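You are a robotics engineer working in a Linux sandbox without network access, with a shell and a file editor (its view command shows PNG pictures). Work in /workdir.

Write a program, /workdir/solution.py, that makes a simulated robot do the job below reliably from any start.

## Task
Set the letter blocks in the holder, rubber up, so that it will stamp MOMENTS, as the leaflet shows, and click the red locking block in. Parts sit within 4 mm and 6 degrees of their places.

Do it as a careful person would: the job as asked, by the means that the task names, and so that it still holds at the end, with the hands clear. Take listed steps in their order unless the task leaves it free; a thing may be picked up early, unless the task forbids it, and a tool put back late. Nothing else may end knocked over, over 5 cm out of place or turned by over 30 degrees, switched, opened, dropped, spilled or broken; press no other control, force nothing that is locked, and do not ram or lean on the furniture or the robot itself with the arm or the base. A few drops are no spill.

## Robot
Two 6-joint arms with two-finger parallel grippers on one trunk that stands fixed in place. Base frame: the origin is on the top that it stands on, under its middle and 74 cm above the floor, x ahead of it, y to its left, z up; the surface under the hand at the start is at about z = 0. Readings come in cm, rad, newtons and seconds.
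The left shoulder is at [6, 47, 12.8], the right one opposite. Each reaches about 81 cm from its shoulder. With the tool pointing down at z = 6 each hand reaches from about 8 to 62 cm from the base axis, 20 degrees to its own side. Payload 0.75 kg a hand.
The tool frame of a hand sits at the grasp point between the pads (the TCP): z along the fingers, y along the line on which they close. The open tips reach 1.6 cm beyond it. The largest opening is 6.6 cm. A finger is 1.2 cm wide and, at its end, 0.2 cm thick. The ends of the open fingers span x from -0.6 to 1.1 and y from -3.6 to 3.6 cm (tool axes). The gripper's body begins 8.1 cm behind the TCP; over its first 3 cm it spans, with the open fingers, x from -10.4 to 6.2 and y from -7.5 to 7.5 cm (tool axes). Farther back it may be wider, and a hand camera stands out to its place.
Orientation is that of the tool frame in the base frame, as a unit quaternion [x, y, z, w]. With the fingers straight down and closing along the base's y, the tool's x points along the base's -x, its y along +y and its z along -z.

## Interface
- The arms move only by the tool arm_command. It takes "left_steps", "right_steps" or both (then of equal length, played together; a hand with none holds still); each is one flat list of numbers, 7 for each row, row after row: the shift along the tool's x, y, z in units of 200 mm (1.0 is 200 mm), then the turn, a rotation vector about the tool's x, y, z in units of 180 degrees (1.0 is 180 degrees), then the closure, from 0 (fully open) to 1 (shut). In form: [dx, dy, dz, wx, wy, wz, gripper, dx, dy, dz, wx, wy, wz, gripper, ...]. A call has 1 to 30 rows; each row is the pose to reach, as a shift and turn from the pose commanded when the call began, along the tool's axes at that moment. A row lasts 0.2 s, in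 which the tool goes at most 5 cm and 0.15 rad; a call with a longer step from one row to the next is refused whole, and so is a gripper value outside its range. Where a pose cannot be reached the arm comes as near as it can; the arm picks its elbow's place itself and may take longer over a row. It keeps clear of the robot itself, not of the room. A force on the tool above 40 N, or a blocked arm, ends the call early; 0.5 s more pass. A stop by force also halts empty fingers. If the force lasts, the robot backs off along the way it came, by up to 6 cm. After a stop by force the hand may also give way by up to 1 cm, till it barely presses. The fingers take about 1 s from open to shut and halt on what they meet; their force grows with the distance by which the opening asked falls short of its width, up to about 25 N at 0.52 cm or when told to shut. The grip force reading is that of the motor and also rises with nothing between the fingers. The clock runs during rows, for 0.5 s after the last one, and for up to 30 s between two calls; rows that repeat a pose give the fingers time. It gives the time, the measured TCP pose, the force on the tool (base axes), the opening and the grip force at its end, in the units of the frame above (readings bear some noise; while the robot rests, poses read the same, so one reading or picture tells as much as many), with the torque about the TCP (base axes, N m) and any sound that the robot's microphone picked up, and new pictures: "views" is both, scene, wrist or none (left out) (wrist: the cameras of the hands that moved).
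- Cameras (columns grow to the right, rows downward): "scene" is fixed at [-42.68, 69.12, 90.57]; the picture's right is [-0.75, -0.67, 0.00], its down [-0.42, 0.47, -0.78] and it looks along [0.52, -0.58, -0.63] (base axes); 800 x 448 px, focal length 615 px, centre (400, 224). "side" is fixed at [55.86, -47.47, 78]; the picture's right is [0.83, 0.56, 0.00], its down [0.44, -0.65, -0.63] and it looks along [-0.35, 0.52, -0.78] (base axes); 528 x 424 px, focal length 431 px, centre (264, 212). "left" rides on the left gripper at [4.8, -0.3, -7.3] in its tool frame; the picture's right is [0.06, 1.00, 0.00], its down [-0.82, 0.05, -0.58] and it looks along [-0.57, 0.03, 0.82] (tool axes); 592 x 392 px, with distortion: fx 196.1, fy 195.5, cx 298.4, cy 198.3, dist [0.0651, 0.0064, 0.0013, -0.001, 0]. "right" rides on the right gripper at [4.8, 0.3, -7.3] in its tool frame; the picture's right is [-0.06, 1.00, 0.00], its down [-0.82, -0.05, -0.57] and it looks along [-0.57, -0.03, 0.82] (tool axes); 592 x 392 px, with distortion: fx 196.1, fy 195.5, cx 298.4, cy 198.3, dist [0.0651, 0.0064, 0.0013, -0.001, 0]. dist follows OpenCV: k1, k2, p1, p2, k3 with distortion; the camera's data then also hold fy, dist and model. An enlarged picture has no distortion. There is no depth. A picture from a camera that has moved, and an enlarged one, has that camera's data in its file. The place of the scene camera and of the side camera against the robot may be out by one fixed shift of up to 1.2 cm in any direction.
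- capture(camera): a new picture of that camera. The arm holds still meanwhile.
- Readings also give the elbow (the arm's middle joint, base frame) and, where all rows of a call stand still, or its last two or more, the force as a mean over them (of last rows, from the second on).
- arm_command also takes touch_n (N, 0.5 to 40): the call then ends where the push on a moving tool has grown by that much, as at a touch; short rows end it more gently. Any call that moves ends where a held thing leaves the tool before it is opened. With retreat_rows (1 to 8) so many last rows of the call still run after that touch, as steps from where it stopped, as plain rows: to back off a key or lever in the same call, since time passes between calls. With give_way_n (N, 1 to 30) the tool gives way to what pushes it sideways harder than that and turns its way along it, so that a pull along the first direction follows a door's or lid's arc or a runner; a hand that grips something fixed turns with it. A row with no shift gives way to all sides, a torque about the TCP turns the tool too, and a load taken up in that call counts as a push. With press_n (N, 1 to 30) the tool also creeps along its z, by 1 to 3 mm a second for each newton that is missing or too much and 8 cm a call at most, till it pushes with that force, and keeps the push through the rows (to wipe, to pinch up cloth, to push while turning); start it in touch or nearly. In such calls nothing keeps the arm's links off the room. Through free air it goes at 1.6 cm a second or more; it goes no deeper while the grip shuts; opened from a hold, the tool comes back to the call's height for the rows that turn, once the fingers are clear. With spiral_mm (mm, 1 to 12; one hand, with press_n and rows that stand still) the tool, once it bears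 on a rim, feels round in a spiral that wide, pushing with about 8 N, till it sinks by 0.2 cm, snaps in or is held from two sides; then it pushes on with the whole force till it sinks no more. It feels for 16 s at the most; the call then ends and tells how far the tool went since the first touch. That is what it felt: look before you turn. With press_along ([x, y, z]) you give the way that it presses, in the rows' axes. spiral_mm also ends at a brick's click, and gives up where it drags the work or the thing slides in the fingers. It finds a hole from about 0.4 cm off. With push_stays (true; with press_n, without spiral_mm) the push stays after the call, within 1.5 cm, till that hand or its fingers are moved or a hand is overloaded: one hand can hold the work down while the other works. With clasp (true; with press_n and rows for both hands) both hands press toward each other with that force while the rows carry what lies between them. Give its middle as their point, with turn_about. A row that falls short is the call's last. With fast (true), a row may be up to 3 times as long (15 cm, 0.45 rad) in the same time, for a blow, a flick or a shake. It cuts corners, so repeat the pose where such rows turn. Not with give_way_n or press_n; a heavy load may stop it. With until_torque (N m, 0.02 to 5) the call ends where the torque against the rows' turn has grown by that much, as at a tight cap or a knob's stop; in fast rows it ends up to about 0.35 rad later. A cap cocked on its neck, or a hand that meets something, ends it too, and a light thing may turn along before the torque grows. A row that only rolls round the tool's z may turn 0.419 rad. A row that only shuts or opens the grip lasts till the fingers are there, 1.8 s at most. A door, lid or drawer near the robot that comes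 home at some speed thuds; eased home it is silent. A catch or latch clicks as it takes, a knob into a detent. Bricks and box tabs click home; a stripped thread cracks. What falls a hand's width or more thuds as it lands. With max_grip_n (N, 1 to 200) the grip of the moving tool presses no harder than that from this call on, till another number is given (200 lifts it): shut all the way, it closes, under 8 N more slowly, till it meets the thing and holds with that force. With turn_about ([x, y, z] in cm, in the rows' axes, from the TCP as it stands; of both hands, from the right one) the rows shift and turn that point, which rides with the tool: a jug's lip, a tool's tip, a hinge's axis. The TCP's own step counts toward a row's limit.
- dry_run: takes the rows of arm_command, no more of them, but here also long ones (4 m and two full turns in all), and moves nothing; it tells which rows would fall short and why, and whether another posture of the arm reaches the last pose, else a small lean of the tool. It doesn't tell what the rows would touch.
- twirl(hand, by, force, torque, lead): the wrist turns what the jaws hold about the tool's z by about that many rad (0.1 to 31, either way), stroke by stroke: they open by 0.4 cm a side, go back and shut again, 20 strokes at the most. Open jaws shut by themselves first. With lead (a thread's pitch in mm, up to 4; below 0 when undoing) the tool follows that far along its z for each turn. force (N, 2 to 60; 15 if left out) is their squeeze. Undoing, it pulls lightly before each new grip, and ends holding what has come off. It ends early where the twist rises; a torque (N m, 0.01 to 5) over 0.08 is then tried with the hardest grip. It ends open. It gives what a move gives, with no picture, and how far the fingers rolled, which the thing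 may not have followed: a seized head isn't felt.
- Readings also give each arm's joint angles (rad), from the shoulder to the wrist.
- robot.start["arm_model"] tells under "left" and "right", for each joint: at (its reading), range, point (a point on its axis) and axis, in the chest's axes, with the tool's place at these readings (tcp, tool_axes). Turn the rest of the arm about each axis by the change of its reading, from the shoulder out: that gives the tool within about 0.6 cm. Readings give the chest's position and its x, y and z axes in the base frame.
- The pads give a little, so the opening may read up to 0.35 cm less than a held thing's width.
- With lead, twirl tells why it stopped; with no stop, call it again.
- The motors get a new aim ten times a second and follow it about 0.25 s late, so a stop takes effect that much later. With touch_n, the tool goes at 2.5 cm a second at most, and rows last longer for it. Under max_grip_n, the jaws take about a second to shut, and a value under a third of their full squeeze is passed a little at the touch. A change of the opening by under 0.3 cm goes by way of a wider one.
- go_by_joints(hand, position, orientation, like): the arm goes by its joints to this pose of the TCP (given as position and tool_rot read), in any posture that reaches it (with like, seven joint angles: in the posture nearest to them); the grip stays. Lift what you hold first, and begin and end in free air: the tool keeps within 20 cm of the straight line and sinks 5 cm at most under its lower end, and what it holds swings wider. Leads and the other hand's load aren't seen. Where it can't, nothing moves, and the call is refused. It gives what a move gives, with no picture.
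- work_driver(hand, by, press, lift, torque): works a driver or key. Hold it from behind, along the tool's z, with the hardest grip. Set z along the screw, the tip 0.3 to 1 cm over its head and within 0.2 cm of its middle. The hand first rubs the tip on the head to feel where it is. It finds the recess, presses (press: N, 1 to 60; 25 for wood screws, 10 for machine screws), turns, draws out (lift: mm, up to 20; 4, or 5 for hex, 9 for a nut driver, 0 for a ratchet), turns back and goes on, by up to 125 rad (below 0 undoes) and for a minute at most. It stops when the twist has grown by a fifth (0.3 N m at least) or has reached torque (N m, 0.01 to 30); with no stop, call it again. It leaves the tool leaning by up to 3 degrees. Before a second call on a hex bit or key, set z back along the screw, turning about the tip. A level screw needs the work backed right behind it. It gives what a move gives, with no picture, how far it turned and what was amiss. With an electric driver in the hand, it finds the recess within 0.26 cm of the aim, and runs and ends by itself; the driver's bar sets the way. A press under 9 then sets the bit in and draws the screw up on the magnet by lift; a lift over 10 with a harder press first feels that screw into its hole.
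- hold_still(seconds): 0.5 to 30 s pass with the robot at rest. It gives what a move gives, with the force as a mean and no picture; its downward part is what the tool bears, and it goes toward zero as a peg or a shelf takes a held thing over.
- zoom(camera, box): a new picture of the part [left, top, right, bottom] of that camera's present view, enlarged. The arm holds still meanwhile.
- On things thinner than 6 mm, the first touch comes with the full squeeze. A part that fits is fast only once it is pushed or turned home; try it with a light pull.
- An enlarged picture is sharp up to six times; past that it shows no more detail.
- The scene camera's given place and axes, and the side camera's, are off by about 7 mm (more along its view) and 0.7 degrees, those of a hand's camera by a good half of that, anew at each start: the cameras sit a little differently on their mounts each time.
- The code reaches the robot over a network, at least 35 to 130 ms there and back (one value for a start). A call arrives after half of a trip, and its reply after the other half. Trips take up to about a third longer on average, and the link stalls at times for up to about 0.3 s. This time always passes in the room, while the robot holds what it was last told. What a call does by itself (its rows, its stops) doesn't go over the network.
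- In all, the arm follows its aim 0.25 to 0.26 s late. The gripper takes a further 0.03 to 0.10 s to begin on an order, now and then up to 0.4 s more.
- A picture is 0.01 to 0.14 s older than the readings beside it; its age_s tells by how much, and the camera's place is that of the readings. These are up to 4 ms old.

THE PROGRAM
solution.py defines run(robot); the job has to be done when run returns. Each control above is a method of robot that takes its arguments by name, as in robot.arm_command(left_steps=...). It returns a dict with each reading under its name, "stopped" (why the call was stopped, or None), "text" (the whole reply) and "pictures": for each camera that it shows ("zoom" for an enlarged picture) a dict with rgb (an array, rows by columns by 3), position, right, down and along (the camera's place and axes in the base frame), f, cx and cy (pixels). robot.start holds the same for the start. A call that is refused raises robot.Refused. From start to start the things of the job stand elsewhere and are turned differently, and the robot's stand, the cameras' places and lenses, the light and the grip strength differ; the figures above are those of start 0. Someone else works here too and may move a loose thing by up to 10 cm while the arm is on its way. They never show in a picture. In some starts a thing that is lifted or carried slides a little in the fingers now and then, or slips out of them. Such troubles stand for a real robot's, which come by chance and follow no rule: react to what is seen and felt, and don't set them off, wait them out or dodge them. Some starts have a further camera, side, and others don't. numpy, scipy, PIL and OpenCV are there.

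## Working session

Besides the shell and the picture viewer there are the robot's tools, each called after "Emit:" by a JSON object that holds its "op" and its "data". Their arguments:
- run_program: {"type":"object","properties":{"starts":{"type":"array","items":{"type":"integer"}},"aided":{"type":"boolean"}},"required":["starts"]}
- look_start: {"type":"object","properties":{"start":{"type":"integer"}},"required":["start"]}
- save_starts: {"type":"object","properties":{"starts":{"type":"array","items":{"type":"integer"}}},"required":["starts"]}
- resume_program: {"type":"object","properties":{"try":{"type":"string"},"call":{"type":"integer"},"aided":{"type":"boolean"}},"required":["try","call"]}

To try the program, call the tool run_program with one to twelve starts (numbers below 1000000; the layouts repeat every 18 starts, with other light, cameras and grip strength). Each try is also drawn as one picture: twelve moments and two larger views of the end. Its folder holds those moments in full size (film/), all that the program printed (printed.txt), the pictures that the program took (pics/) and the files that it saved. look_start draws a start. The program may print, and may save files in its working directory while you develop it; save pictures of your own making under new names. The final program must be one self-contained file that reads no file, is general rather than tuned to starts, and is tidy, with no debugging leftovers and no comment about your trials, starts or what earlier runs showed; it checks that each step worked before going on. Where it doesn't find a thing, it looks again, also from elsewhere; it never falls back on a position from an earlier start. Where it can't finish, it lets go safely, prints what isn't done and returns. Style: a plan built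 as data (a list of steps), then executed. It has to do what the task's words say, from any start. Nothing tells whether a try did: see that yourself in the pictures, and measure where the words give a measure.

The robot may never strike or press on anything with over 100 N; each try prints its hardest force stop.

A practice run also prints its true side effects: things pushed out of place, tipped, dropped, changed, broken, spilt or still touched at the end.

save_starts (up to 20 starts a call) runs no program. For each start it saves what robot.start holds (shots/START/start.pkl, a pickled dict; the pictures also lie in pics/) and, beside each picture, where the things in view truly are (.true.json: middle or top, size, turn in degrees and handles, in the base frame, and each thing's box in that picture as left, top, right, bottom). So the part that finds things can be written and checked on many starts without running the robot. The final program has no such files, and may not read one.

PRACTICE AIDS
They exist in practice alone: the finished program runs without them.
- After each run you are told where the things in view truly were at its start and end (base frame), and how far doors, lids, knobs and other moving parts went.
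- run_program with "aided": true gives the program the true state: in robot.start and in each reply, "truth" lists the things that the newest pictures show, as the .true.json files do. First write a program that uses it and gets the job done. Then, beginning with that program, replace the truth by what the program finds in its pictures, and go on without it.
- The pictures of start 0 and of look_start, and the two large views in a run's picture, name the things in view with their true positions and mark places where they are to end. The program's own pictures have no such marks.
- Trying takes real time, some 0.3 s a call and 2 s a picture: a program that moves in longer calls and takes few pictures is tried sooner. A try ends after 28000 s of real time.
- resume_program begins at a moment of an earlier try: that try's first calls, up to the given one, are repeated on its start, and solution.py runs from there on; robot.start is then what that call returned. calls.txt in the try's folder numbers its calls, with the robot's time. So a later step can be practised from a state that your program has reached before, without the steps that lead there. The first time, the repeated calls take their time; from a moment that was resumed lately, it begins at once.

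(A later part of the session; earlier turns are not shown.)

```bash
cd /workdir/dev; cat p55_calibration.py p60_scene.py p65_plan.py
```

```text
# ---------------------------------------------------------------- calibration

class Calibration:
    """A Kalman filter for the holder's place and, for each arm, its joints' offsets and its camera's seat."""
    HOLDER_DOUBT = [3.0, 3.0, 0.1]
    ARM_DOUBT = [0.02, 0.02, 0.02, 0.045, 0.045, 0.045, 0.4, 0.4, 0.4, 0.005, 0.005, 0.005]

    def __init__(self, arms):
        self.state = np.zeros(3 + 12 * len(arms))
        self.parts = {arm: slice(3 + 12 * index, 15 + 12 * index) for index, arm in enumerate(arms)}
        for arm, part in self.parts.items():
            arm.errors = self.state[part]
        self.loosen()

    def loosen(self):
        self.doubt = np.diag(np.square(self.HOLDER_DOUBT + self.ARM_DOUBT * len(self.parts)))

    def relax(self, shift):
        """Allow for the holder having slid by about this much, and for the joints' play."""
        self.doubt += np.diag([shift, shift, shift / 30] + ([0.002] * 6 + [0] * 6) * len(self.parts)) ** 2

    def holder(self, state=None):
        x, y, yaw = (self.state if state is None else state)[:3]
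        return make_pose(turn(yaw * Z), (x, y, 0))

    def observe(self, picture, model, thing, least):
        """Fit a model that stands at thing(state), learn from it, and give the fit as the updated picture has it."""
        arm, part = picture.arm, self.parts[picture.arm]
        expected, slope = thing(self.state), np.zeros((6, len(self.state)))
        for index in np.r_[0:3, part]:
            state = self.state + 1e-4 * (np.arange(len(self.state)) == index)
            seen = picture.pose @ invert(arm.camera(picture.joints, state[part])) @ thing(state)
            slope[:, index] = difference(seen, expected) / 1e-4
        lever = np.eye(6)
        lever[:3, 3:] = np.cross(np.eye(3), expected[:3, 3] - picture.eye).T
        spread = slope @ self.doubt @ slope.T + lever @ np.diag(np.repeat([0.07, 0.0025], 3) ** 2) @ lever.T
        fit = fit_edges(picture, model, expected, spread)
        if fit.support >= least:
            gain = self.doubt @ slope.T @ np.linalg.inv(spread)
            self.state += gain @ difference(fit.pose, expected)
            self.doubt += gain @ (np.linalg.inv(np.linalg.inv(spread) + fit.information) - spread) @ gain.T
            before = picture.pose
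            arm.locate(picture)
            fit.pose = picture.pose @ invert(before) @ fit.pose
        return fit

    def observe_holder(self, picture, model=bench_edges):
        picture.arm.locate(picture)
        return self.observe(picture, model, self.holder, 0.35)

    def observe_fingers(self, picture):
        arm = picture.arm
        arm.locate(picture)
        picture.fingers = None
        self.observe(picture, finger_edges(picture.gap),
                     lambda state: arm.linkage.forward(picture.joints + state[self.parts[arm]][:6]), 0.5)

    def start_afresh(self, pictures):
        """Find the holder without a guess, and the arms' errors with it."""
        guesses = sorted(((*find_holder(picture), picture) for picture in pictures), key=lambda guess: -guess[0])
        self.state[:3] = guesses[0][1]
        for _ in range(2):
            self.loosen()
            for picture in pictures:
                self.observe_fingers(picture)
            supports = [self.observe_holder(picture).support for _, _, picture in guesses]
        return supports


def find_holder(picture):
    """A first guess at the holder in a picture: the area it explains (cm2) and its x, y and heading."""
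    xs, ys = np.arange(-8, 62, 0.5), np.arange(-52, 52, 0.5)
    points = lattice(xs, ys, 2.4)[:, :, 0]
    rgb, seen = picture.sample(picture.project(points)), picture.sees(points)
    seen &= unit(picture.eye - points)[..., 2] > 0.5
    wood, board = (np.float32((2 * likeness(name, rgb) - 1) * seen) for name in ("holder", "board"))
    best = (-np.inf, None)
    for yaw in np.arange(-180, 0, 6) * DEG:
        local = lattice(*[np.arange(-16, 16.1, 0.5)] * 2, 0)[:, :, 0] @ turn(yaw * Z)
        beyond = (np.abs(local[..., :2]) - HOLDER).max(axis=-1)
        merit = sum(cv2.filter2D(image, -1, np.float32(stencil), borderType=cv2.BORDER_CONSTANT)
                    for image, stencil in ((wood, beyond < 0), (board, 0.5 * ((beyond > 1) & (beyond < 3)))))
        row, column = np.unravel_index(merit.argmax(), merit.shape)
        best = max(best, (merit.max() / 4, (xs[row], ys[column], yaw)), key=lambda guess: guess[0])
    return best


# ---------------------------------------------------------------- what stands on the table

ROW = ["M", "O", "M", "E", "N", "T", "S", "red"]
SURE = 0.35  # the match from which a spot is taken for a block

# In the holder's frame: the pose and half size of each fixed thing, and the clearance that a fingertip likes from it.
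LEAFLET_FOOT = 22.9
BENCH = [(make_pose(position=(*BOARD_MIDDLE, 0)), np.r_[BOARD, BOARD_TOP], 0.4),
         (make_pose(position=(0, 0, RIM / 2)), np.r_[HOLDER, RIM / 2], 0.3),
         (make_pose(turn(-30 * DEG * X), (0, LEAFLET_FOOT, 0)) @ make_pose(position=(0, 4, 15)), np.array([29, 4, 16]), 1.3)]

# The robot's own post and arm bases: middle, radius and height. The post's pole leans back.
PILLARS = [(np.zeros(2), 5.5, 4.8), (np.zeros(2), 3.5, 10.0),
           *((np.array([6, side * 47]), radius, top) for side in (-1, 1) for radius, top in ((10.8, 5.0), (9.0, 18.0)))]
POLE_FOOT, POLE_AXIS, POLE_RADIUS = 4.5 * Z, unit(np.array([-0.2, 0, 1])), 2.3


def hand_points(gap):
    """Points on a hand in the tool's frame, and for each how much more clearance it likes than a fingertip."""
    finger = np.vstack([lattice(np.linspace(-1, 1, 3) * (0.55 + 0.35 * back), (0, 0.2 + 0.4 * back), TIP - back).reshape(-1, 3)
                        for back in (0, 0.6, 1.3, 2.2, 3.4, 5, 6.6)])
    body = [lattice((-3, 0, 3), np.linspace(-1, 1, 7) * max(5.5, gap / 2 + 4.2), (-8.1, -11)),
            lattice((4, 6.2), (-2, 0, 2), (-6.3, -8.5, -11)),
            lattice((-5, -7.7, -10.4), (-2.3, 0, 2.3), (-8.1, -10.5, -13)),
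            lattice((-3.5, 0, 3.5), (-3.5, 0, 3.5), (-14, -17, -20, -23))]
    points = np.vstack(both_fingers(finger, gap) + [part.reshape(-1, 3) for part in body])
    return points, np.interp(-points[:, 2], (0, 8), (1, 2.5))


class Scene:
    """The holder, the blocks seated in it (by slot, in its frame) and the loose things."""

    def __init__(self, calibration):
        self.calibration, self.surveyed, self.spots, self.seated = calibration, False, [], {}

    def loose(self, but=None):
        guesses = [spot.best for spot in self.spots if spot is not but]
        return [kind.box(pose) for kind, merit, pose in guesses if merit > SURE]

    def row(self, but=None):
        holder = self.calibration.holder()
        return [KINDS[ROW[slot]].box(holder @ pose) for slot, pose in self.seated.items() if slot != but]

    def gauge(self, gap, but=None, load=None, row=True):
        """A measure of how crowded a hand is at a pose: 0 with room all round, 1 where it touches something.

        but is a spot to leave out, load the points of a held block in the tool's frame; row counts the seated blocks.
        """
        points, liking = hand_points(gap)
        if load is not None:
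            points, liking = np.vstack([points, load]), np.r_[liking, np.full(len(load), 1.5)]
        holder = self.calibration.holder()
        boxes = [(*box, 0.6) for box in self.loose(but) + (self.row() if row else [])]
        bench = [(holder @ pose, half, margin) for pose, half, margin in BENCH if self.surveyed]

        def crowding(tool):
            placed = apply(tool, points)
            aside = np.linalg.norm(np.cross(placed - POLE_FOOT, POLE_AXIS), axis=1) - POLE_RADIUS
            rooms = [placed[:, 2] / 0.4, aside / 0.8]
            rooms += [cylinder_distance(placed, *pillar) / 0.7 for pillar in PILLARS if length(tool[:2, 3] - pillar[0]) < 32]
            near = [box for box in boxes if tool[2, 3] < 14 and length((tool - box[0])[:3, 3]) < 18]
            rooms += [box_distance(placed, pose, half) / margin for pose, half, margin in bench + near]
            return max(0.0, 1 - float(np.min(np.array(rooms) / liking)))
        return crowding

    def allows(self, points):
        """Where a loose block can lie."""
        local = apply(invert(self.calibration.holder()), points)
        clear = (local[..., 1] < LEAFLET_FOOT - 1) & (points[..., 0] > -6)
        for middle, radius, _ in PILLARS:
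            clear &= np.linalg.norm(points[..., :2] - middle, axis=-1) > radius + 0.6
        return clear

    def span(self, slot):
        """The least and the most x in the holder for the middle of a slot's block, once its neighbours are packed."""
        half = WIDTHS[ROW[slot]] / 2
        later = [pose[0, 3] + WIDTHS[ROW[other]] / 2 for other, pose in self.seated.items() if other > slot]
        return max(later, default=-CHANNEL[0]) + half, CHANNEL[0] - sum(WIDTHS[name] for name in ROW[:slot]) - half

    def landing(self, slot):
        """The x at which to lower a slot's block: a little clear of its neighbours."""
        low, high = self.span(slot)
        if slot - 1 in self.seated:
            high = min(high, self.seated[slot - 1][0, 3] - (WIDTHS[ROW[slot - 1]] + WIDTHS[ROW[slot]]) / 2)
        return high - min(0.6, (high - low) / 2)

    def seat(self, slot):
        """Where a slot's block belongs in the holder: letters packed toward the first, the locking block at the far end."""
        kind = KINDS[ROW[slot]]
        x = self.span(slot)[0 if kind.name == "red" else 1]
        return make_pose(position=(x, 0, FLOOR + kind.half[2]))


# ---------------------------------------------------------------- choosing how to move

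STANDOFF, ENTRY_ROLL, PLAY = 7.0, 10 * DEG, 1.4


def backed(tool, distance):
    return shifted(tool, -distance * tool[:3, 2])


def in_channel(kind, x, across, height, roll):
    """A block's pose in the holder's frame, given its near lower edge: across from the near wall, and its height."""
    return make_pose(turn(roll * X), (x, across - CHANNEL[1], height)) @ make_pose(position=(0, *kind.half[1:]))


def suits_channel(kind, grip):
    """Whether a block held so can go down to the holder's floor with the fingers above the rim."""
    tips = apply(grip, [(-0.55, 0, TIP), (0.55, 0, TIP)])
    return (abs(grip[1, 1]) > 0.97 and grip[2, 2] < -math.cos(32 * DEG) and np.abs(tips[:, 0]).min() < kind.half[0]
            and RIM - FLOOR + 0.05 < tips[:, 2].min() + kind.half[2] < 2 * kind.half[2] - 0.45)


@dataclass
class Way:
    """A way to move a block: grip is the tool's pose in the block's frame, rest where it is put down, if not seated."""
    cost: float
    arm: Arm
    kind: Kind
    pose: np.ndarray
    grip: np.ndarray
    rest: np.ndarray = None

    @property
    def width(self):
        return 2 * self.kind.half[np.argmax(np.abs(self.grip[:3, 1]))]

    @property
    def load(self):
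        return apply(invert(self.grip), lattice(*[(-1, 0, 1)] * 3).reshape(-1, 3) * self.kind.half)


class Planner:
    def __init__(self, arms, scene):
        self.arms, self.scene = arms, scene

    def strain(self, arm, poses, crowding):
        """The cost of having the tool at these poses; infinite if it can't be there."""
        if any(arm.linkage.solve(pose, 0.4) is None for pose in poses):
            return math.inf
        worst = max(crowding(pose) for pose in poses)
        reach = length(arm.linkage.chain(arm.linkage.solve(poses[0]))[1] - arm.linkage.shoulder)
        tight = any(arm.linkage.solve(pose, 1) is None for pose in poses)
        return math.inf if worst > 0.97 else 4 * worst ** 2 + 0.7 * tight + (max(reach - 45, 0) / 16) ** 2

    def route(self, arm, goal, load=None):
        """Poses that lead to the goal in straight lines without meeting anything."""
        linkage, start, end = arm.linkage, arm.true_joints, arm.linkage.solve(goal)
        if end is None:
            raise NoWay(f"the {arm.name} arm can't reach a pose")
        crowding = self.scene.gauge(arm.gap, load=load)
        options = [[goal], [shifted(arm.pose, 3 * Z), shifted(goal, 3 * Z), goal]]
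        for x, y, z in ((24, 24, 12), (26, 10, 13), (28, 36, 14), (16, 18, 13), (26, 22, 20)):
            via = linkage.solve(make_pose(upright(arm.side * 90 * DEG), (x, arm.side * y, z)))
            options.append([linkage.forward(np.r_[via[:5], joints[5]]) for joints in (start, end)] + [goal])
        usual, best = max(crowding(arm.pose), crowding(goal)), (math.inf, None)
        for poses in options:
            path = arm.path(poses, 2.0)
            if path is not None:
                worst = max(crowding(linkage.forward(joints)) for joints in path)
                if worst < max(usual, 0.85) + 0.05:
                    best = min(best, (max(worst - usual, 0) + len(path) / 200, poses), key=lambda one: one[0])
                if worst < usual + 0.05:
                    break
        if best[1] is None:
            raise NoWay(f"the {arm.name} arm has no clear way")
        return best[1]

    def views(self, place, faces, eyes):
        """Arms and tool poses to look at a place from, best first: at one of the faces, and away from earlier eyes."""
        crowding, options = self.scene.gauge(OPEN_GAP), []
        for arm, heading, pitch in itertools.product(self.arms, range(0, 360, 30), (-25, -10, 8, 25)):
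            tool = backed(make_pose(upright(heading * DEG) @ turn(-pitch * DEG * Y), place), 9)
            cost = self.strain(arm, [tool], crowding)
            if cost < math.inf:
                sight = unit((tool @ arm.mount)[:3, 3] - place)
                cost += 0.1 * abs(arm.linkage.solve(tool)[5] - arm.joints[5]) + 0.03 * max(-arm.side * place[1], 0)
                cost += sum(max(sight @ unit(eye - place) - 0.8, 0) * 6 for eye in eyes)
                cost -= 6 * max((min(sight @ face, 0.65) for face in faces), default=-abs(sight[2] - 0.87))
                options.append((cost, arm, tool))
        return [option[1:] for option in sorted(options, key=lambda option: option[0])]

    def grasps(self, kind, pose, spot, seating):
        """Ways to take hold of a block: for seating by its head and foot near the top, else deep and by any two sides."""
        up, ways = pose[2, :3], []
        for axis in [1] if seating else np.flatnonzero(np.abs(up) < 0.6):
            crowding = self.scene.gauge(2 * kind.half[axis] + PLAY, but=spot)
            for side, pitch in itertools.product((-1, 1), range(-24, 25, 6) if seating else range(-48, 43, 6)):
                closing = side * np.eye(3)[axis]
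                ahead = turn(pitch * DEG * closing) @ (-Z if seating else unit(up @ closing * closing - up))
                tip = np.array([0.4 * ahead[0], 0, 1.5 - kind.half[2] + 0.5 * abs(ahead[0])]) if seating else 0.2 * ahead
                grip = make_pose(np.column_stack([np.cross(closing, ahead), closing, ahead]), tip - TIP * ahead)
                tool = pose @ grip
                for arm in self.arms:
                    cost = self.strain(arm, [tool, backed(tool, 2), backed(tool, STANDOFF), shifted(tool, 2.5 * Z)], crowding)
                    if cost < math.inf:
                        ways.append(Way(cost + (pitch / (22 if seating else 60)) ** 2, arm, kind, pose, grip))
        return sorted(ways, key=lambda way: way.cost)

    def seating_strain(self, arm, kind, grip, slot):
        holder, seat = self.scene.calibration.holder(), self.scene.seat(slot)
        tool = holder @ seat @ grip
        entry = [holder @ in_channel(kind, seat[0, 3] + aside, 0.2, RIM + above, ENTRY_ROLL) @ grip
                 for aside, above in ((0, 0), (-1.2, 3))]
        return self.strain(arm, [tool, backed(tool, 5), *entry], self.scene.gauge(3 + PLAY, row=False))

    def direct(self, kind, pose, spot, slot):
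        """The best way to take a block straight to its seat."""
        ways = [replace(way, cost=way.cost + self.seating_strain(way.arm, kind, way.grip, slot))
                for twin in kind.twins if pose[2, 2] > 0.8 for way in self.grasps(kind, pose @ twin, spot, True)]
        return min((way for way in ways if way.cost < math.inf), key=lambda way: way.cost, default=None)

    def resting_places(self, spot, slot):
        """Free places on the board, the handiest for the arm nearest to the slot first."""
        holder, blocks = self.scene.calibration.holder(), self.scene.loose(spot)
        seat = (holder @ self.scene.seat(slot))[:3, 3]
        shoulder = min((arm.linkage.shoulder for arm in self.arms), key=lambda point: length(point - seat))
        places = []
        for local in lattice(np.arange(-27, 28, 3), np.arange(-6, 15, 2.5), BOARD_TOP).reshape(-1, 3):
            place = apply(holder, local)
            room = min([length(pose[:2, 3] - place[:2]) - 2 for pose, _ in blocks] +
                       [box_distance(local, *BENCH[1][:2]), length(place[:2]) - 9, LEAFLET_FOOT - local[1] - 4])
            if room > 3.2:
                places.append((max(8 - room, 0) / 4 + (max(length((place - shoulder)[:2]) - 38, 0) / 14) ** 2, place))
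        return sorted(places, key=lambda one: one[0])

    def put_downs(self, way, spot, places, top):
        """Ways to go on from a grasp by putting the block down with the given face, or nearly so, on top."""
        closing, ahead = way.grip[:3, 1], way.grip[:3, 2]
        crowding = self.scene.gauge(way.width + PLAY, but=spot)
        level = math.atan2(top @ way.grip[:3, 0], -top @ ahead)
        pitch = np.clip(level, -42 * DEG, 32 * DEG)
        if abs(top @ closing) > 0.3 or abs(level - pitch) > 21 * DEG:
            return
        ways = []
        for (cost, place), heading in itertools.product(places, range(0, 360, 45)):
            rotation = upright(heading * DEG) @ turn(pitch * Y) @ way.grip[:3, :3].T
            rest = make_pose(rotation, place + np.abs(rotation[2]) @ way.kind.half * Z)
            tool = rest @ way.grip
            if way.arm.linkage.solve(tool, 0.4) is not None:
                spin = abs(way.arm.linkage.solve(tool)[5] - way.arm.true_joints[5])
                cost += way.cost + (abs(level - pitch) / (15 * DEG)) ** 2 + 0.03 * spin
                ways.append(replace(way, cost=cost, rest=rest))
        for other in sorted(ways, key=lambda other: other.cost)[:24]:
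            tool = other.rest @ way.grip
            other.cost += self.strain(way.arm, [tool, backed(tool, STANDOFF), shifted(tool, 3 * Z)], crowding)
            if other.cost < math.inf:
                yield other

    def detour(self, kind, pose, spot, slot, righting):
        """The best way to put a block down elsewhere, turned toward upright if righting, so that the next move is open."""
        now = top_face(pose)
        tops = [face for face in FACES if face[2] == now[2] + 1] if righting else [now]
        places = self.resting_places(spot, slot)
        ways = []
        for top in tops:
            found = (list(self.put_downs(way, spot, places, top)) for way in self.grasps(kind, pose, spot, False))
            ways += itertools.chain(*itertools.islice(filter(None, found), 4))
        best = None
        for way in sorted(ways, key=lambda way: way.cost)[:40]:
            if best and way.cost + 0.5 > best.cost:
                break
            lying = settled(kind, way.rest)
            onward = (self.direct(kind, lying, spot, slot) if lying[2, 2] > 0.8 else
                      way if righting else self.detour(kind, lying, spot, slot, True))
            if onward and not (best and best.cost < way.cost + onward.cost / 2):
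                best = replace(way, cost=way.cost + onward.cost / 2)
        return best

    def choose(self, kind, pose, spot, slot):
        """The way to bring a block to its seat or, failing that, nearer to it."""
        way = self.direct(kind, pose, spot, slot) if pose[2, 2] > 0.8 else self.detour(kind, pose, spot, slot, True)
        if way is None or way.cost > 4:
            other = self.detour(kind, pose, spot, slot, False)
            way = other if other and (way is None or other.cost + 2 < way.cost) else way
        if way is None:
            raise NoWay(f"there is no way to take hold of {kind.name}")
        return way


def settled(kind, pose):
    """The pose in which a block comes to lie when let go on the board."""
    top = top_face(pose)
    righted = turn(unit(np.cross(pose[:3, :3] @ top, Z)) * tilt_of(pose)) @ pose[:3, :3]
    return make_pose(righted, (*pose[:2, 3], BOARD_TOP + np.abs(top) @ kind.half))
```

```bash
cd /workdir/dev; cat p25_colour.py p30_picture.py p35_hand.py p40_holder.py
```

```text
# ---------------------------------------------------------------- colours

# Tint of each lit surface under white light: log(red / green), log(blue / green). S and R are neutral.
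TINTS = {"M": (0.39, 0.18), "O": (0.13, -0.61), "E": (-0.32, -0.31), "N": (-0.27, 0.29), "T": (0.36, -0.43),
         "A": (0.17, 0.36), "red": (0.85, -0.03), "holder": (0.32, -0.20), "board": (-0.18, 0.27)}


def tint(rgb):
    logs = np.log(rgb + 8)
    return logs[..., ::2] - logs[..., 1:2]


def likeness(name, rgb):
    """How much each colour looks like the named surface, from 0 to 1, whatever the shade."""
    shade = tint(rgb)
    if name not in TINTS:
        return np.exp(-np.sum(shade ** 2, axis=-1) / 0.16 ** 2) * np.clip((rgb.max(axis=-1) - 40) / 25, 0, 1)
    wanted = np.array(TINTS[name], np.float32)
    depth = shade @ wanted / (wanted @ wanted)
    aside = np.linalg.norm(shade - depth[..., None] * wanted, axis=-1)
    leeway = 0.05 + length(wanted) * np.clip(depth, 0, 2) * np.interp(rgb.max(axis=-1), (55, 95), (0.5, 0.2))
    return np.exp(-(aside / leeway) ** 2) * np.clip((depth - 0.25) / 0.25, 0, 1)


def ground_likeness(rgb, seen, window):
    """How much each pixel looks like the board or the table round it."""
    tones = np.dstack([tint(rgb), np.log(rgb.sum(axis=-1) + 24)])
    result = np.zeros(rgb.shape[:2], np.float32)
    for name in ("board", "table"):
        weight = np.float32(likeness(name, rgb) * seen) ** 2
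        alike = weight
        for _ in range(3):
            share = cv2.blur(alike, (window, window))
            usual = cv2.blur(tones * alike[..., None], (window, window)) / (share[..., None] + 1e-6)
            apart = tones - usual
            light = apart[..., 2] / np.where(apart[..., 2] > 0, 0.2, 0.45)
            match = np.exp(-np.sum(apart[..., :2] ** 2, axis=-1) / 0.1 ** 2 - light ** 2)
            alike = weight * np.float32(match + 0.02)
        result = np.maximum(result, match * np.clip(share / (cv2.blur(np.float32(seen), (window, window)) + 1e-6) / 0.12 - 1, 0, 1))
    return result


def edge_likeness(name, inner, outer):
    """How well the colours on the two sides of an edge suit what the model has on its inner side."""
    if name == "any":
        return np.ones(inner.shape[:-1])
    if name == "dark":
        return np.clip((outer.max(axis=-1) - inner.max(axis=-1)) / 8, 0, 1)
    return 0.15 + 0.85 * likeness(name, inner) * (1 - 0.4 * likeness(name, outer))


def white_balance(pictures):
    """Gains that turn the table, the commonest bright surface, into a neutral light grey."""
    colours = np.vstack([rgb[:rgb.shape[0] // 2:4, ::4].reshape(-1, 3) for rgb in pictures]).astype(np.float32)
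    bright = colours[colours.min(axis=1) >= np.percentile(colours.min(axis=1), 80)]
    return 170 / np.median(bright, axis=0)

# ---------------------------------------------------------------- pictures and edge fitting

class Picture:
    """A picture with its lens and the pose of its camera."""

    def __init__(self, data, balance=(1, 1, 1)):
        self.rgb = data["rgb"].astype(np.float32) * np.float32(balance)
        self.height, self.width = self.rgb.shape[:2]
        axes = np.column_stack([data["right"], data["down"], data["along"]])
        self.pose = self.given = make_pose(Rotation.from_matrix(axes).as_matrix(), data["position"])
        self.focal = np.array([data["f"], data.get("fy", data["f"])])
        self.centre = np.array([data["cx"], data["cy"]]) - 0.5
        self.lens = np.array(data["dist"], float) if data.get("dist") is not None else np.zeros(5)
        self.fingers, self.boxes = None, []

    @property
    def eye(self):
        return self.pose[:3, 3]

    def project(self, points):
        local = (points - self.eye) @ self.pose[:3, :3]
        plane = np.clip(local[..., :2] / np.maximum(local[..., 2:], 1e-3), -4, 4)
        if self.lens.any():
            k1, k2, p1, p2, _ = self.lens
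            x, y = plane[..., 0], plane[..., 1]
            r2 = x * x + y * y
            gain = 1 + k1 * r2 + k2 * r2 * r2
            plane = np.stack([x * gain + 2 * p1 * x * y + p2 * (r2 + 2 * x * x),
                              y * gain + p1 * (r2 + 2 * y * y) + 2 * p2 * x * y], axis=-1)
        return plane * self.focal + self.centre

    def sees(self, points, border=3):
        """Which points lie in the frame and behind neither the fingers nor one of the boxes."""
        pixels = self.project(points)
        seen = ((points - self.eye) @ self.pose[:3, 2] > 1) & (pixels > border).all(axis=-1)
        seen &= (pixels[..., 0] < self.width - 1 - border) & (pixels[..., 1] < self.height - 1 - border)
        for box in self.boxes:
            seen &= ~box_hides(self.eye, points, *box)
        return seen & ~self.fingers(points) if self.fingers else seen

    def sample(self, pixels, image=None):
        flat = np.float32(pixels).reshape(-1, 2)
        padded = np.resize(flat, (-(-max(len(flat), 1) // 512), 512, 2))
        values = cv2.remap(self.rgb if image is None else image, padded, None, cv2.INTER_LINEAR,
                           borderMode=cv2.BORDER_REPLICATE)
        return values.reshape(-1, 3)[:len(flat)].reshape(pixels.shape[:-1] + (3,))

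    def scale(self, point):
        """Pixels to the cm at a point."""
        return self.focal[0] / max((point - self.eye) @ self.pose[:3, 2], 1.0)


@dataclass
class Edges:
    """Points on the edges of a model, with each edge's direction, its outer side and what lies on its inner side."""
    points: np.ndarray
    along: np.ndarray
    outward: np.ndarray
    inside: np.ndarray

    @staticmethod
    def line(start, end, outward, inside, spacing):
        start, end = np.asarray(start, float), np.asarray(end, float)
        count = max(2, round(length(end - start) / spacing))
        points = start + np.outer((np.arange(count) + 0.5) / count, end - start)
        return Edges(points, np.tile(unit(end - start), (count, 1)), np.tile(np.asarray(outward, float), (count, 1)),
                     np.full(count, inside, dtype=object))

    @staticmethod
    def join(parts):
        return Edges(*(np.concatenate([getattr(part, name) for part in parts])
                       for name in ("points", "along", "outward", "inside")))

    def where(self, keep):
        return Edges(self.points[keep], self.along[keep], self.outward[keep], self.inside[keep])


@dataclass
class Fit:
    pose: np.ndarray
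    support: float = 0.0
    count: int = 0
    information: np.ndarray = field(default_factory=lambda: np.zeros((6, 6)))
    merit: float = 0.0
    kind: object = None


def edge_candidates(picture, pixels, normals, inside, reach):
    """The best few edges across each point: their offsets in pixels, and how well each suits the model."""
    step = max(0.7, reach / 28)
    offsets = np.arange(-math.ceil(reach / step) - 4, math.ceil(reach / step) + 5) * step
    line = pixels[:, None] + offsets[:, None] * normals[:, None]
    beside = normals[:, None, ::-1] * (-1.3, 1.3)
    colours = (picture.sample(line - beside) + picture.sample(line) + picture.sample(line + beside)) / 3
    smooth = (colours[:, :-2] + 2 * colours[:, 1:-1] + colours[:, 2:]) / 4
    change = (smooth[:, 2:] - smooth[:, :-2]) / (smooth.mean(axis=(1, 2))[:, None, None] + 30)
    strength = np.linalg.norm(change, axis=2) + np.linalg.norm(change - change.mean(axis=2, keepdims=True), axis=2)
    left, middle, right = strength[:, :-2], strength[:, 1:-1], strength[:, 2:]
    weight = np.where((middle >= left) & (middle > right), middle ** 2 / (middle ** 2 + 0.09 ** 2), 0)
    for name in set(inside):
        rows = inside == name
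        weight[rows] *= edge_likeness(name, smooth[rows, :-4], smooth[rows, 4:])
    place = offsets[3:-3] + step * 0.5 * (left - right) / np.minimum(left - 2 * middle + right, -1e-6)
    best = np.argsort(-weight, axis=1)[:, :4]
    return np.take_along_axis(place, best, 1), np.take_along_axis(weight, best, 1)


def edge_slopes(picture, model, pose):
    """A model's visible edge points: pixels, outward normals, what is inside, and how the pose moves them."""
    edges = model(apply(invert(pose), picture.eye), picture.scale(pose[:3, 3]))
    edges = edges.where(picture.sees(apply(pose, edges.points)))
    hops = np.linalg.norm(np.diff(picture.project(apply(pose, edges.points)), axis=0), axis=1)
    edges = edges.where(np.flatnonzero(np.diff(np.r_[-3, 0, np.cumsum(hops)] // 2.5)[:len(edges.points)]))
    points = apply(pose, edges.points)
    pixels = picture.project(points)
    lens = np.stack([picture.project(points + 0.01 * axis) - pixels for axis in np.eye(3)], axis=2) / 0.01
    normals = unit(np.einsum("nij,nj->ni", lens, edges.along @ pose[:3, :3].T))[:, ::-1] * (-1, 1)
    slope = np.einsum("ni,nij->nj", normals, lens)
    facing = np.where(np.sum(slope * (edges.outward @ pose[:3, :3].T), axis=1) < 0, -1, 1)[:, None]
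    slope = slope * facing
    return pixels, normals * facing, edges.inside, np.hstack([slope, np.cross(points - pose[:3, 3], slope)])


def fit_edges(picture, model, pose, spread):
    """Fit a model's pose to a picture. spread is the first guess's standard deviation (6 values) or covariance."""
    covariance = np.diag(np.square(spread)) if np.ndim(spread) == 1 else spread
    root, prior = np.linalg.cholesky(covariance), np.linalg.inv(covariance)
    guess, information = pose, None
    for stage in ("search", "scan", "polish"):
        pixels, normals, inside, jacobian = edge_slopes(picture, model, pose)
        if len(pixels) < 12:
            return Fit(guess)
        doubt = math.sqrt(np.mean(np.sum((jacobian @ root) ** 2, axis=1)))
        offsets, weights = edge_candidates(picture, pixels, normals, inside, 5 if stage == "polish" else min(2.5 * doubt + 4, 90))
        drawn, share = difference(pose, guess), min(1.0, 30 / len(pixels))
        if stage == "search":
            width = max(0.3 * doubt, 1.5)
            trials = np.random.default_rng(0).normal(size=(1500 if doubt > 3 else 50, 6)) @ root.T
        else:
            width = 1.5
            weakest = root @ np.linalg.eigh(root.T @ information @ root)[1]
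            ways = np.vstack([weakest[:, :2].T, pose[:3, :3].T @ np.eye(3, 6) * np.sqrt(np.diag(covariance)[:3].max())])
            trials = np.linspace(-3, 3, 121 if stage == "scan" else 0)[:, None, None] * ways
        trials = np.vstack([np.zeros(6), trials.reshape(-1, 6)])
        some = slice(None, None, len(pixels) // 150 + 1 if stage == "search" else 1)
        gaps = (np.float32(offsets[some]) - np.float32(trials @ jacobian[some].T)[:, :, None]) / np.float32(width)
        merit = (np.float32(weights[some]) / (1 + gaps ** 2)).max(axis=2).mean(axis=1)
        step = trials[np.argmax(merit - 0.002 * np.einsum("ni,ij,nj->n", trials + drawn, prior, trials + drawn))]
        for width in np.geomspace(width, 0.7, 14):
            gaps = offsets - (jacobian @ step)[:, None]
            pull = weights * np.exp(-0.5 * (gaps / (1.5 * width)) ** 2)
            pull *= share / width ** 2 / (pull.sum(axis=1, keepdims=True) + 0.15)
            information = (jacobian.T * pull.sum(axis=1)) @ jacobian
            step = step + np.linalg.solve(information + prior, jacobian.T @ (pull * gaps).sum(axis=1) - prior @ (drawn + step))
        pose = nudged(pose, step)
    gaps = offsets - (jacobian @ step)[:, None]
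    return Fit(pose, float((weights * np.exp(-0.5 * (gaps / 1.2) ** 2)).max(axis=1).mean()), len(pixels), information)


# ---------------------------------------------------------------- the hand's shape

OPEN_GAP, TIP = 6.6, 1.6

# One finger in the tool's frame, with y counted from its pad: the outline that the hand's camera sees.
FINGER_OUTLINE = np.array([[-0.5, 0, TIP], [0.5, 0, TIP], [0.5, 0.15, TIP], [1.65, 2.1, -3.5], [2.9, 2.2, -4.9],
                           [2.9, 9, -4.9], [-3.6, 9, -7], [-3.6, 0.5, -7], [-2.75, 0.55, -5]])


def both_fingers(points, gap):
    return [(points + gap / 2 * Y) * (1, side, 1) for side in (-1, 1)]


def finger_edges(gap):
    lines = []
    for outline, inward in zip(both_fingers(FINGER_OUTLINE, gap), (Y, -Y)):
        far, near, outer, knuckle, root = outline[[0, 1, 2, 3, -1]]
        lines += [Edges.line(far + 0.1 * X, near - 0.1 * X, inward, "dark", 0.05),
                  Edges.line(outer, outer + 0.3 * (knuckle - outer), X, "dark", 0.1),
                  Edges.line(far, far + 0.2 * (root - far), inward, "dark", 0.15)]
    return lambda eye, scale: Edges.join(lines)


def finger_screen(picture, tool, gap):
    """A test for what the fingers hide in a picture from the hand's own camera."""
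    mask = np.zeros((picture.height, picture.width), np.uint8)
    for outline in both_fingers(FINGER_OUTLINE, gap):
        shape = [np.int32(picture.project(apply(tool, outline)))]
        cv2.fillPoly(mask, shape, 1)
        cv2.polylines(mask, shape, True, 1, round(picture.focal[0] / 25))

    def hides(points):
        pixels = np.clip(picture.project(points), 0, (picture.width - 1, picture.height - 1)).astype(int)
        beside = np.abs((points - tool[:3, 3]) @ tool[:3, 1]) > gap / 2 + 0.25
        return beside & (mask[pixels[..., 1], pixels[..., 0]] > 0)
    return hides

# ---------------------------------------------------------------- the holder and its board

# The holder's frame lies on the table under its middle: x runs to the end of the first letter, y to the leaflet.
HOLDER = np.array([11.4, 2.75])
CHANNEL = np.array([10.2, 1.55])
RIM, FLOOR, BOARD_TOP = 2.9, 1.8, 0.6
BOARD_MIDDLE, BOARD = np.array([0.0, 4.5]), np.array([32.0, 13.5])


def rectangle_sides(middle, half, trim):
    """For each side of a level rectangle: its two ends, less trim, and its outward normal."""
    for axis, sign in itertools.product((0, 1), (-1, 1)):
        normal, along = sign * np.eye(3)[axis], np.eye(3)[1 - axis] * (half[1 - axis] - trim[1 - axis])
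        centre = np.r_[middle, 0] + normal * half[axis]
        yield centre - along, centre + along, normal


def holder_edges(eye, scale):
    lines = []
    for start, end, normal in rectangle_sides((0, 0), HOLDER, (0.3, 0.3)):
        spacing = 0.15 if normal[0] else 0.3
        facing = (eye - start) @ normal
        if facing > 0.8:
            lines.append(Edges.line(start + RIM * Z, end + RIM * Z, Z, "dark", spacing))
        elif facing < 0:
            lines.append(Edges.line(start + RIM * Z, end + RIM * Z, normal, "holder", spacing))
    for start, end, normal in rectangle_sides((0, 0), CHANNEL, (0.2, 0.2)):
        spacing = 0.15 if normal[0] else 0.3
        if (start - eye) @ normal > 0.6:
            lines.append(Edges.line(start + RIM * Z, end + RIM * Z, normal, "dark", spacing))
            if normal[0]:
                lines.append(Edges.line(start + FLOOR * Z, end + FLOOR * Z, -normal, "dark", spacing))
        else:
            lines.append(Edges.line(start + RIM * Z, end + RIM * Z, -normal, "any", spacing))
    return Edges.join(lines)


def board_edges(eye, scale):
    return Edges.join([Edges.line(start + BOARD_TOP * Z, end + BOARD_TOP * Z, normal, "board", 0.6)
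                       for start, end, normal in rectangle_sides(BOARD_MIDDLE, BOARD, (0.5, 0.5))])


def bench_edges(eye, scale):
    return Edges.join([holder_edges(eye, scale), board_edges(eye, scale)])
```

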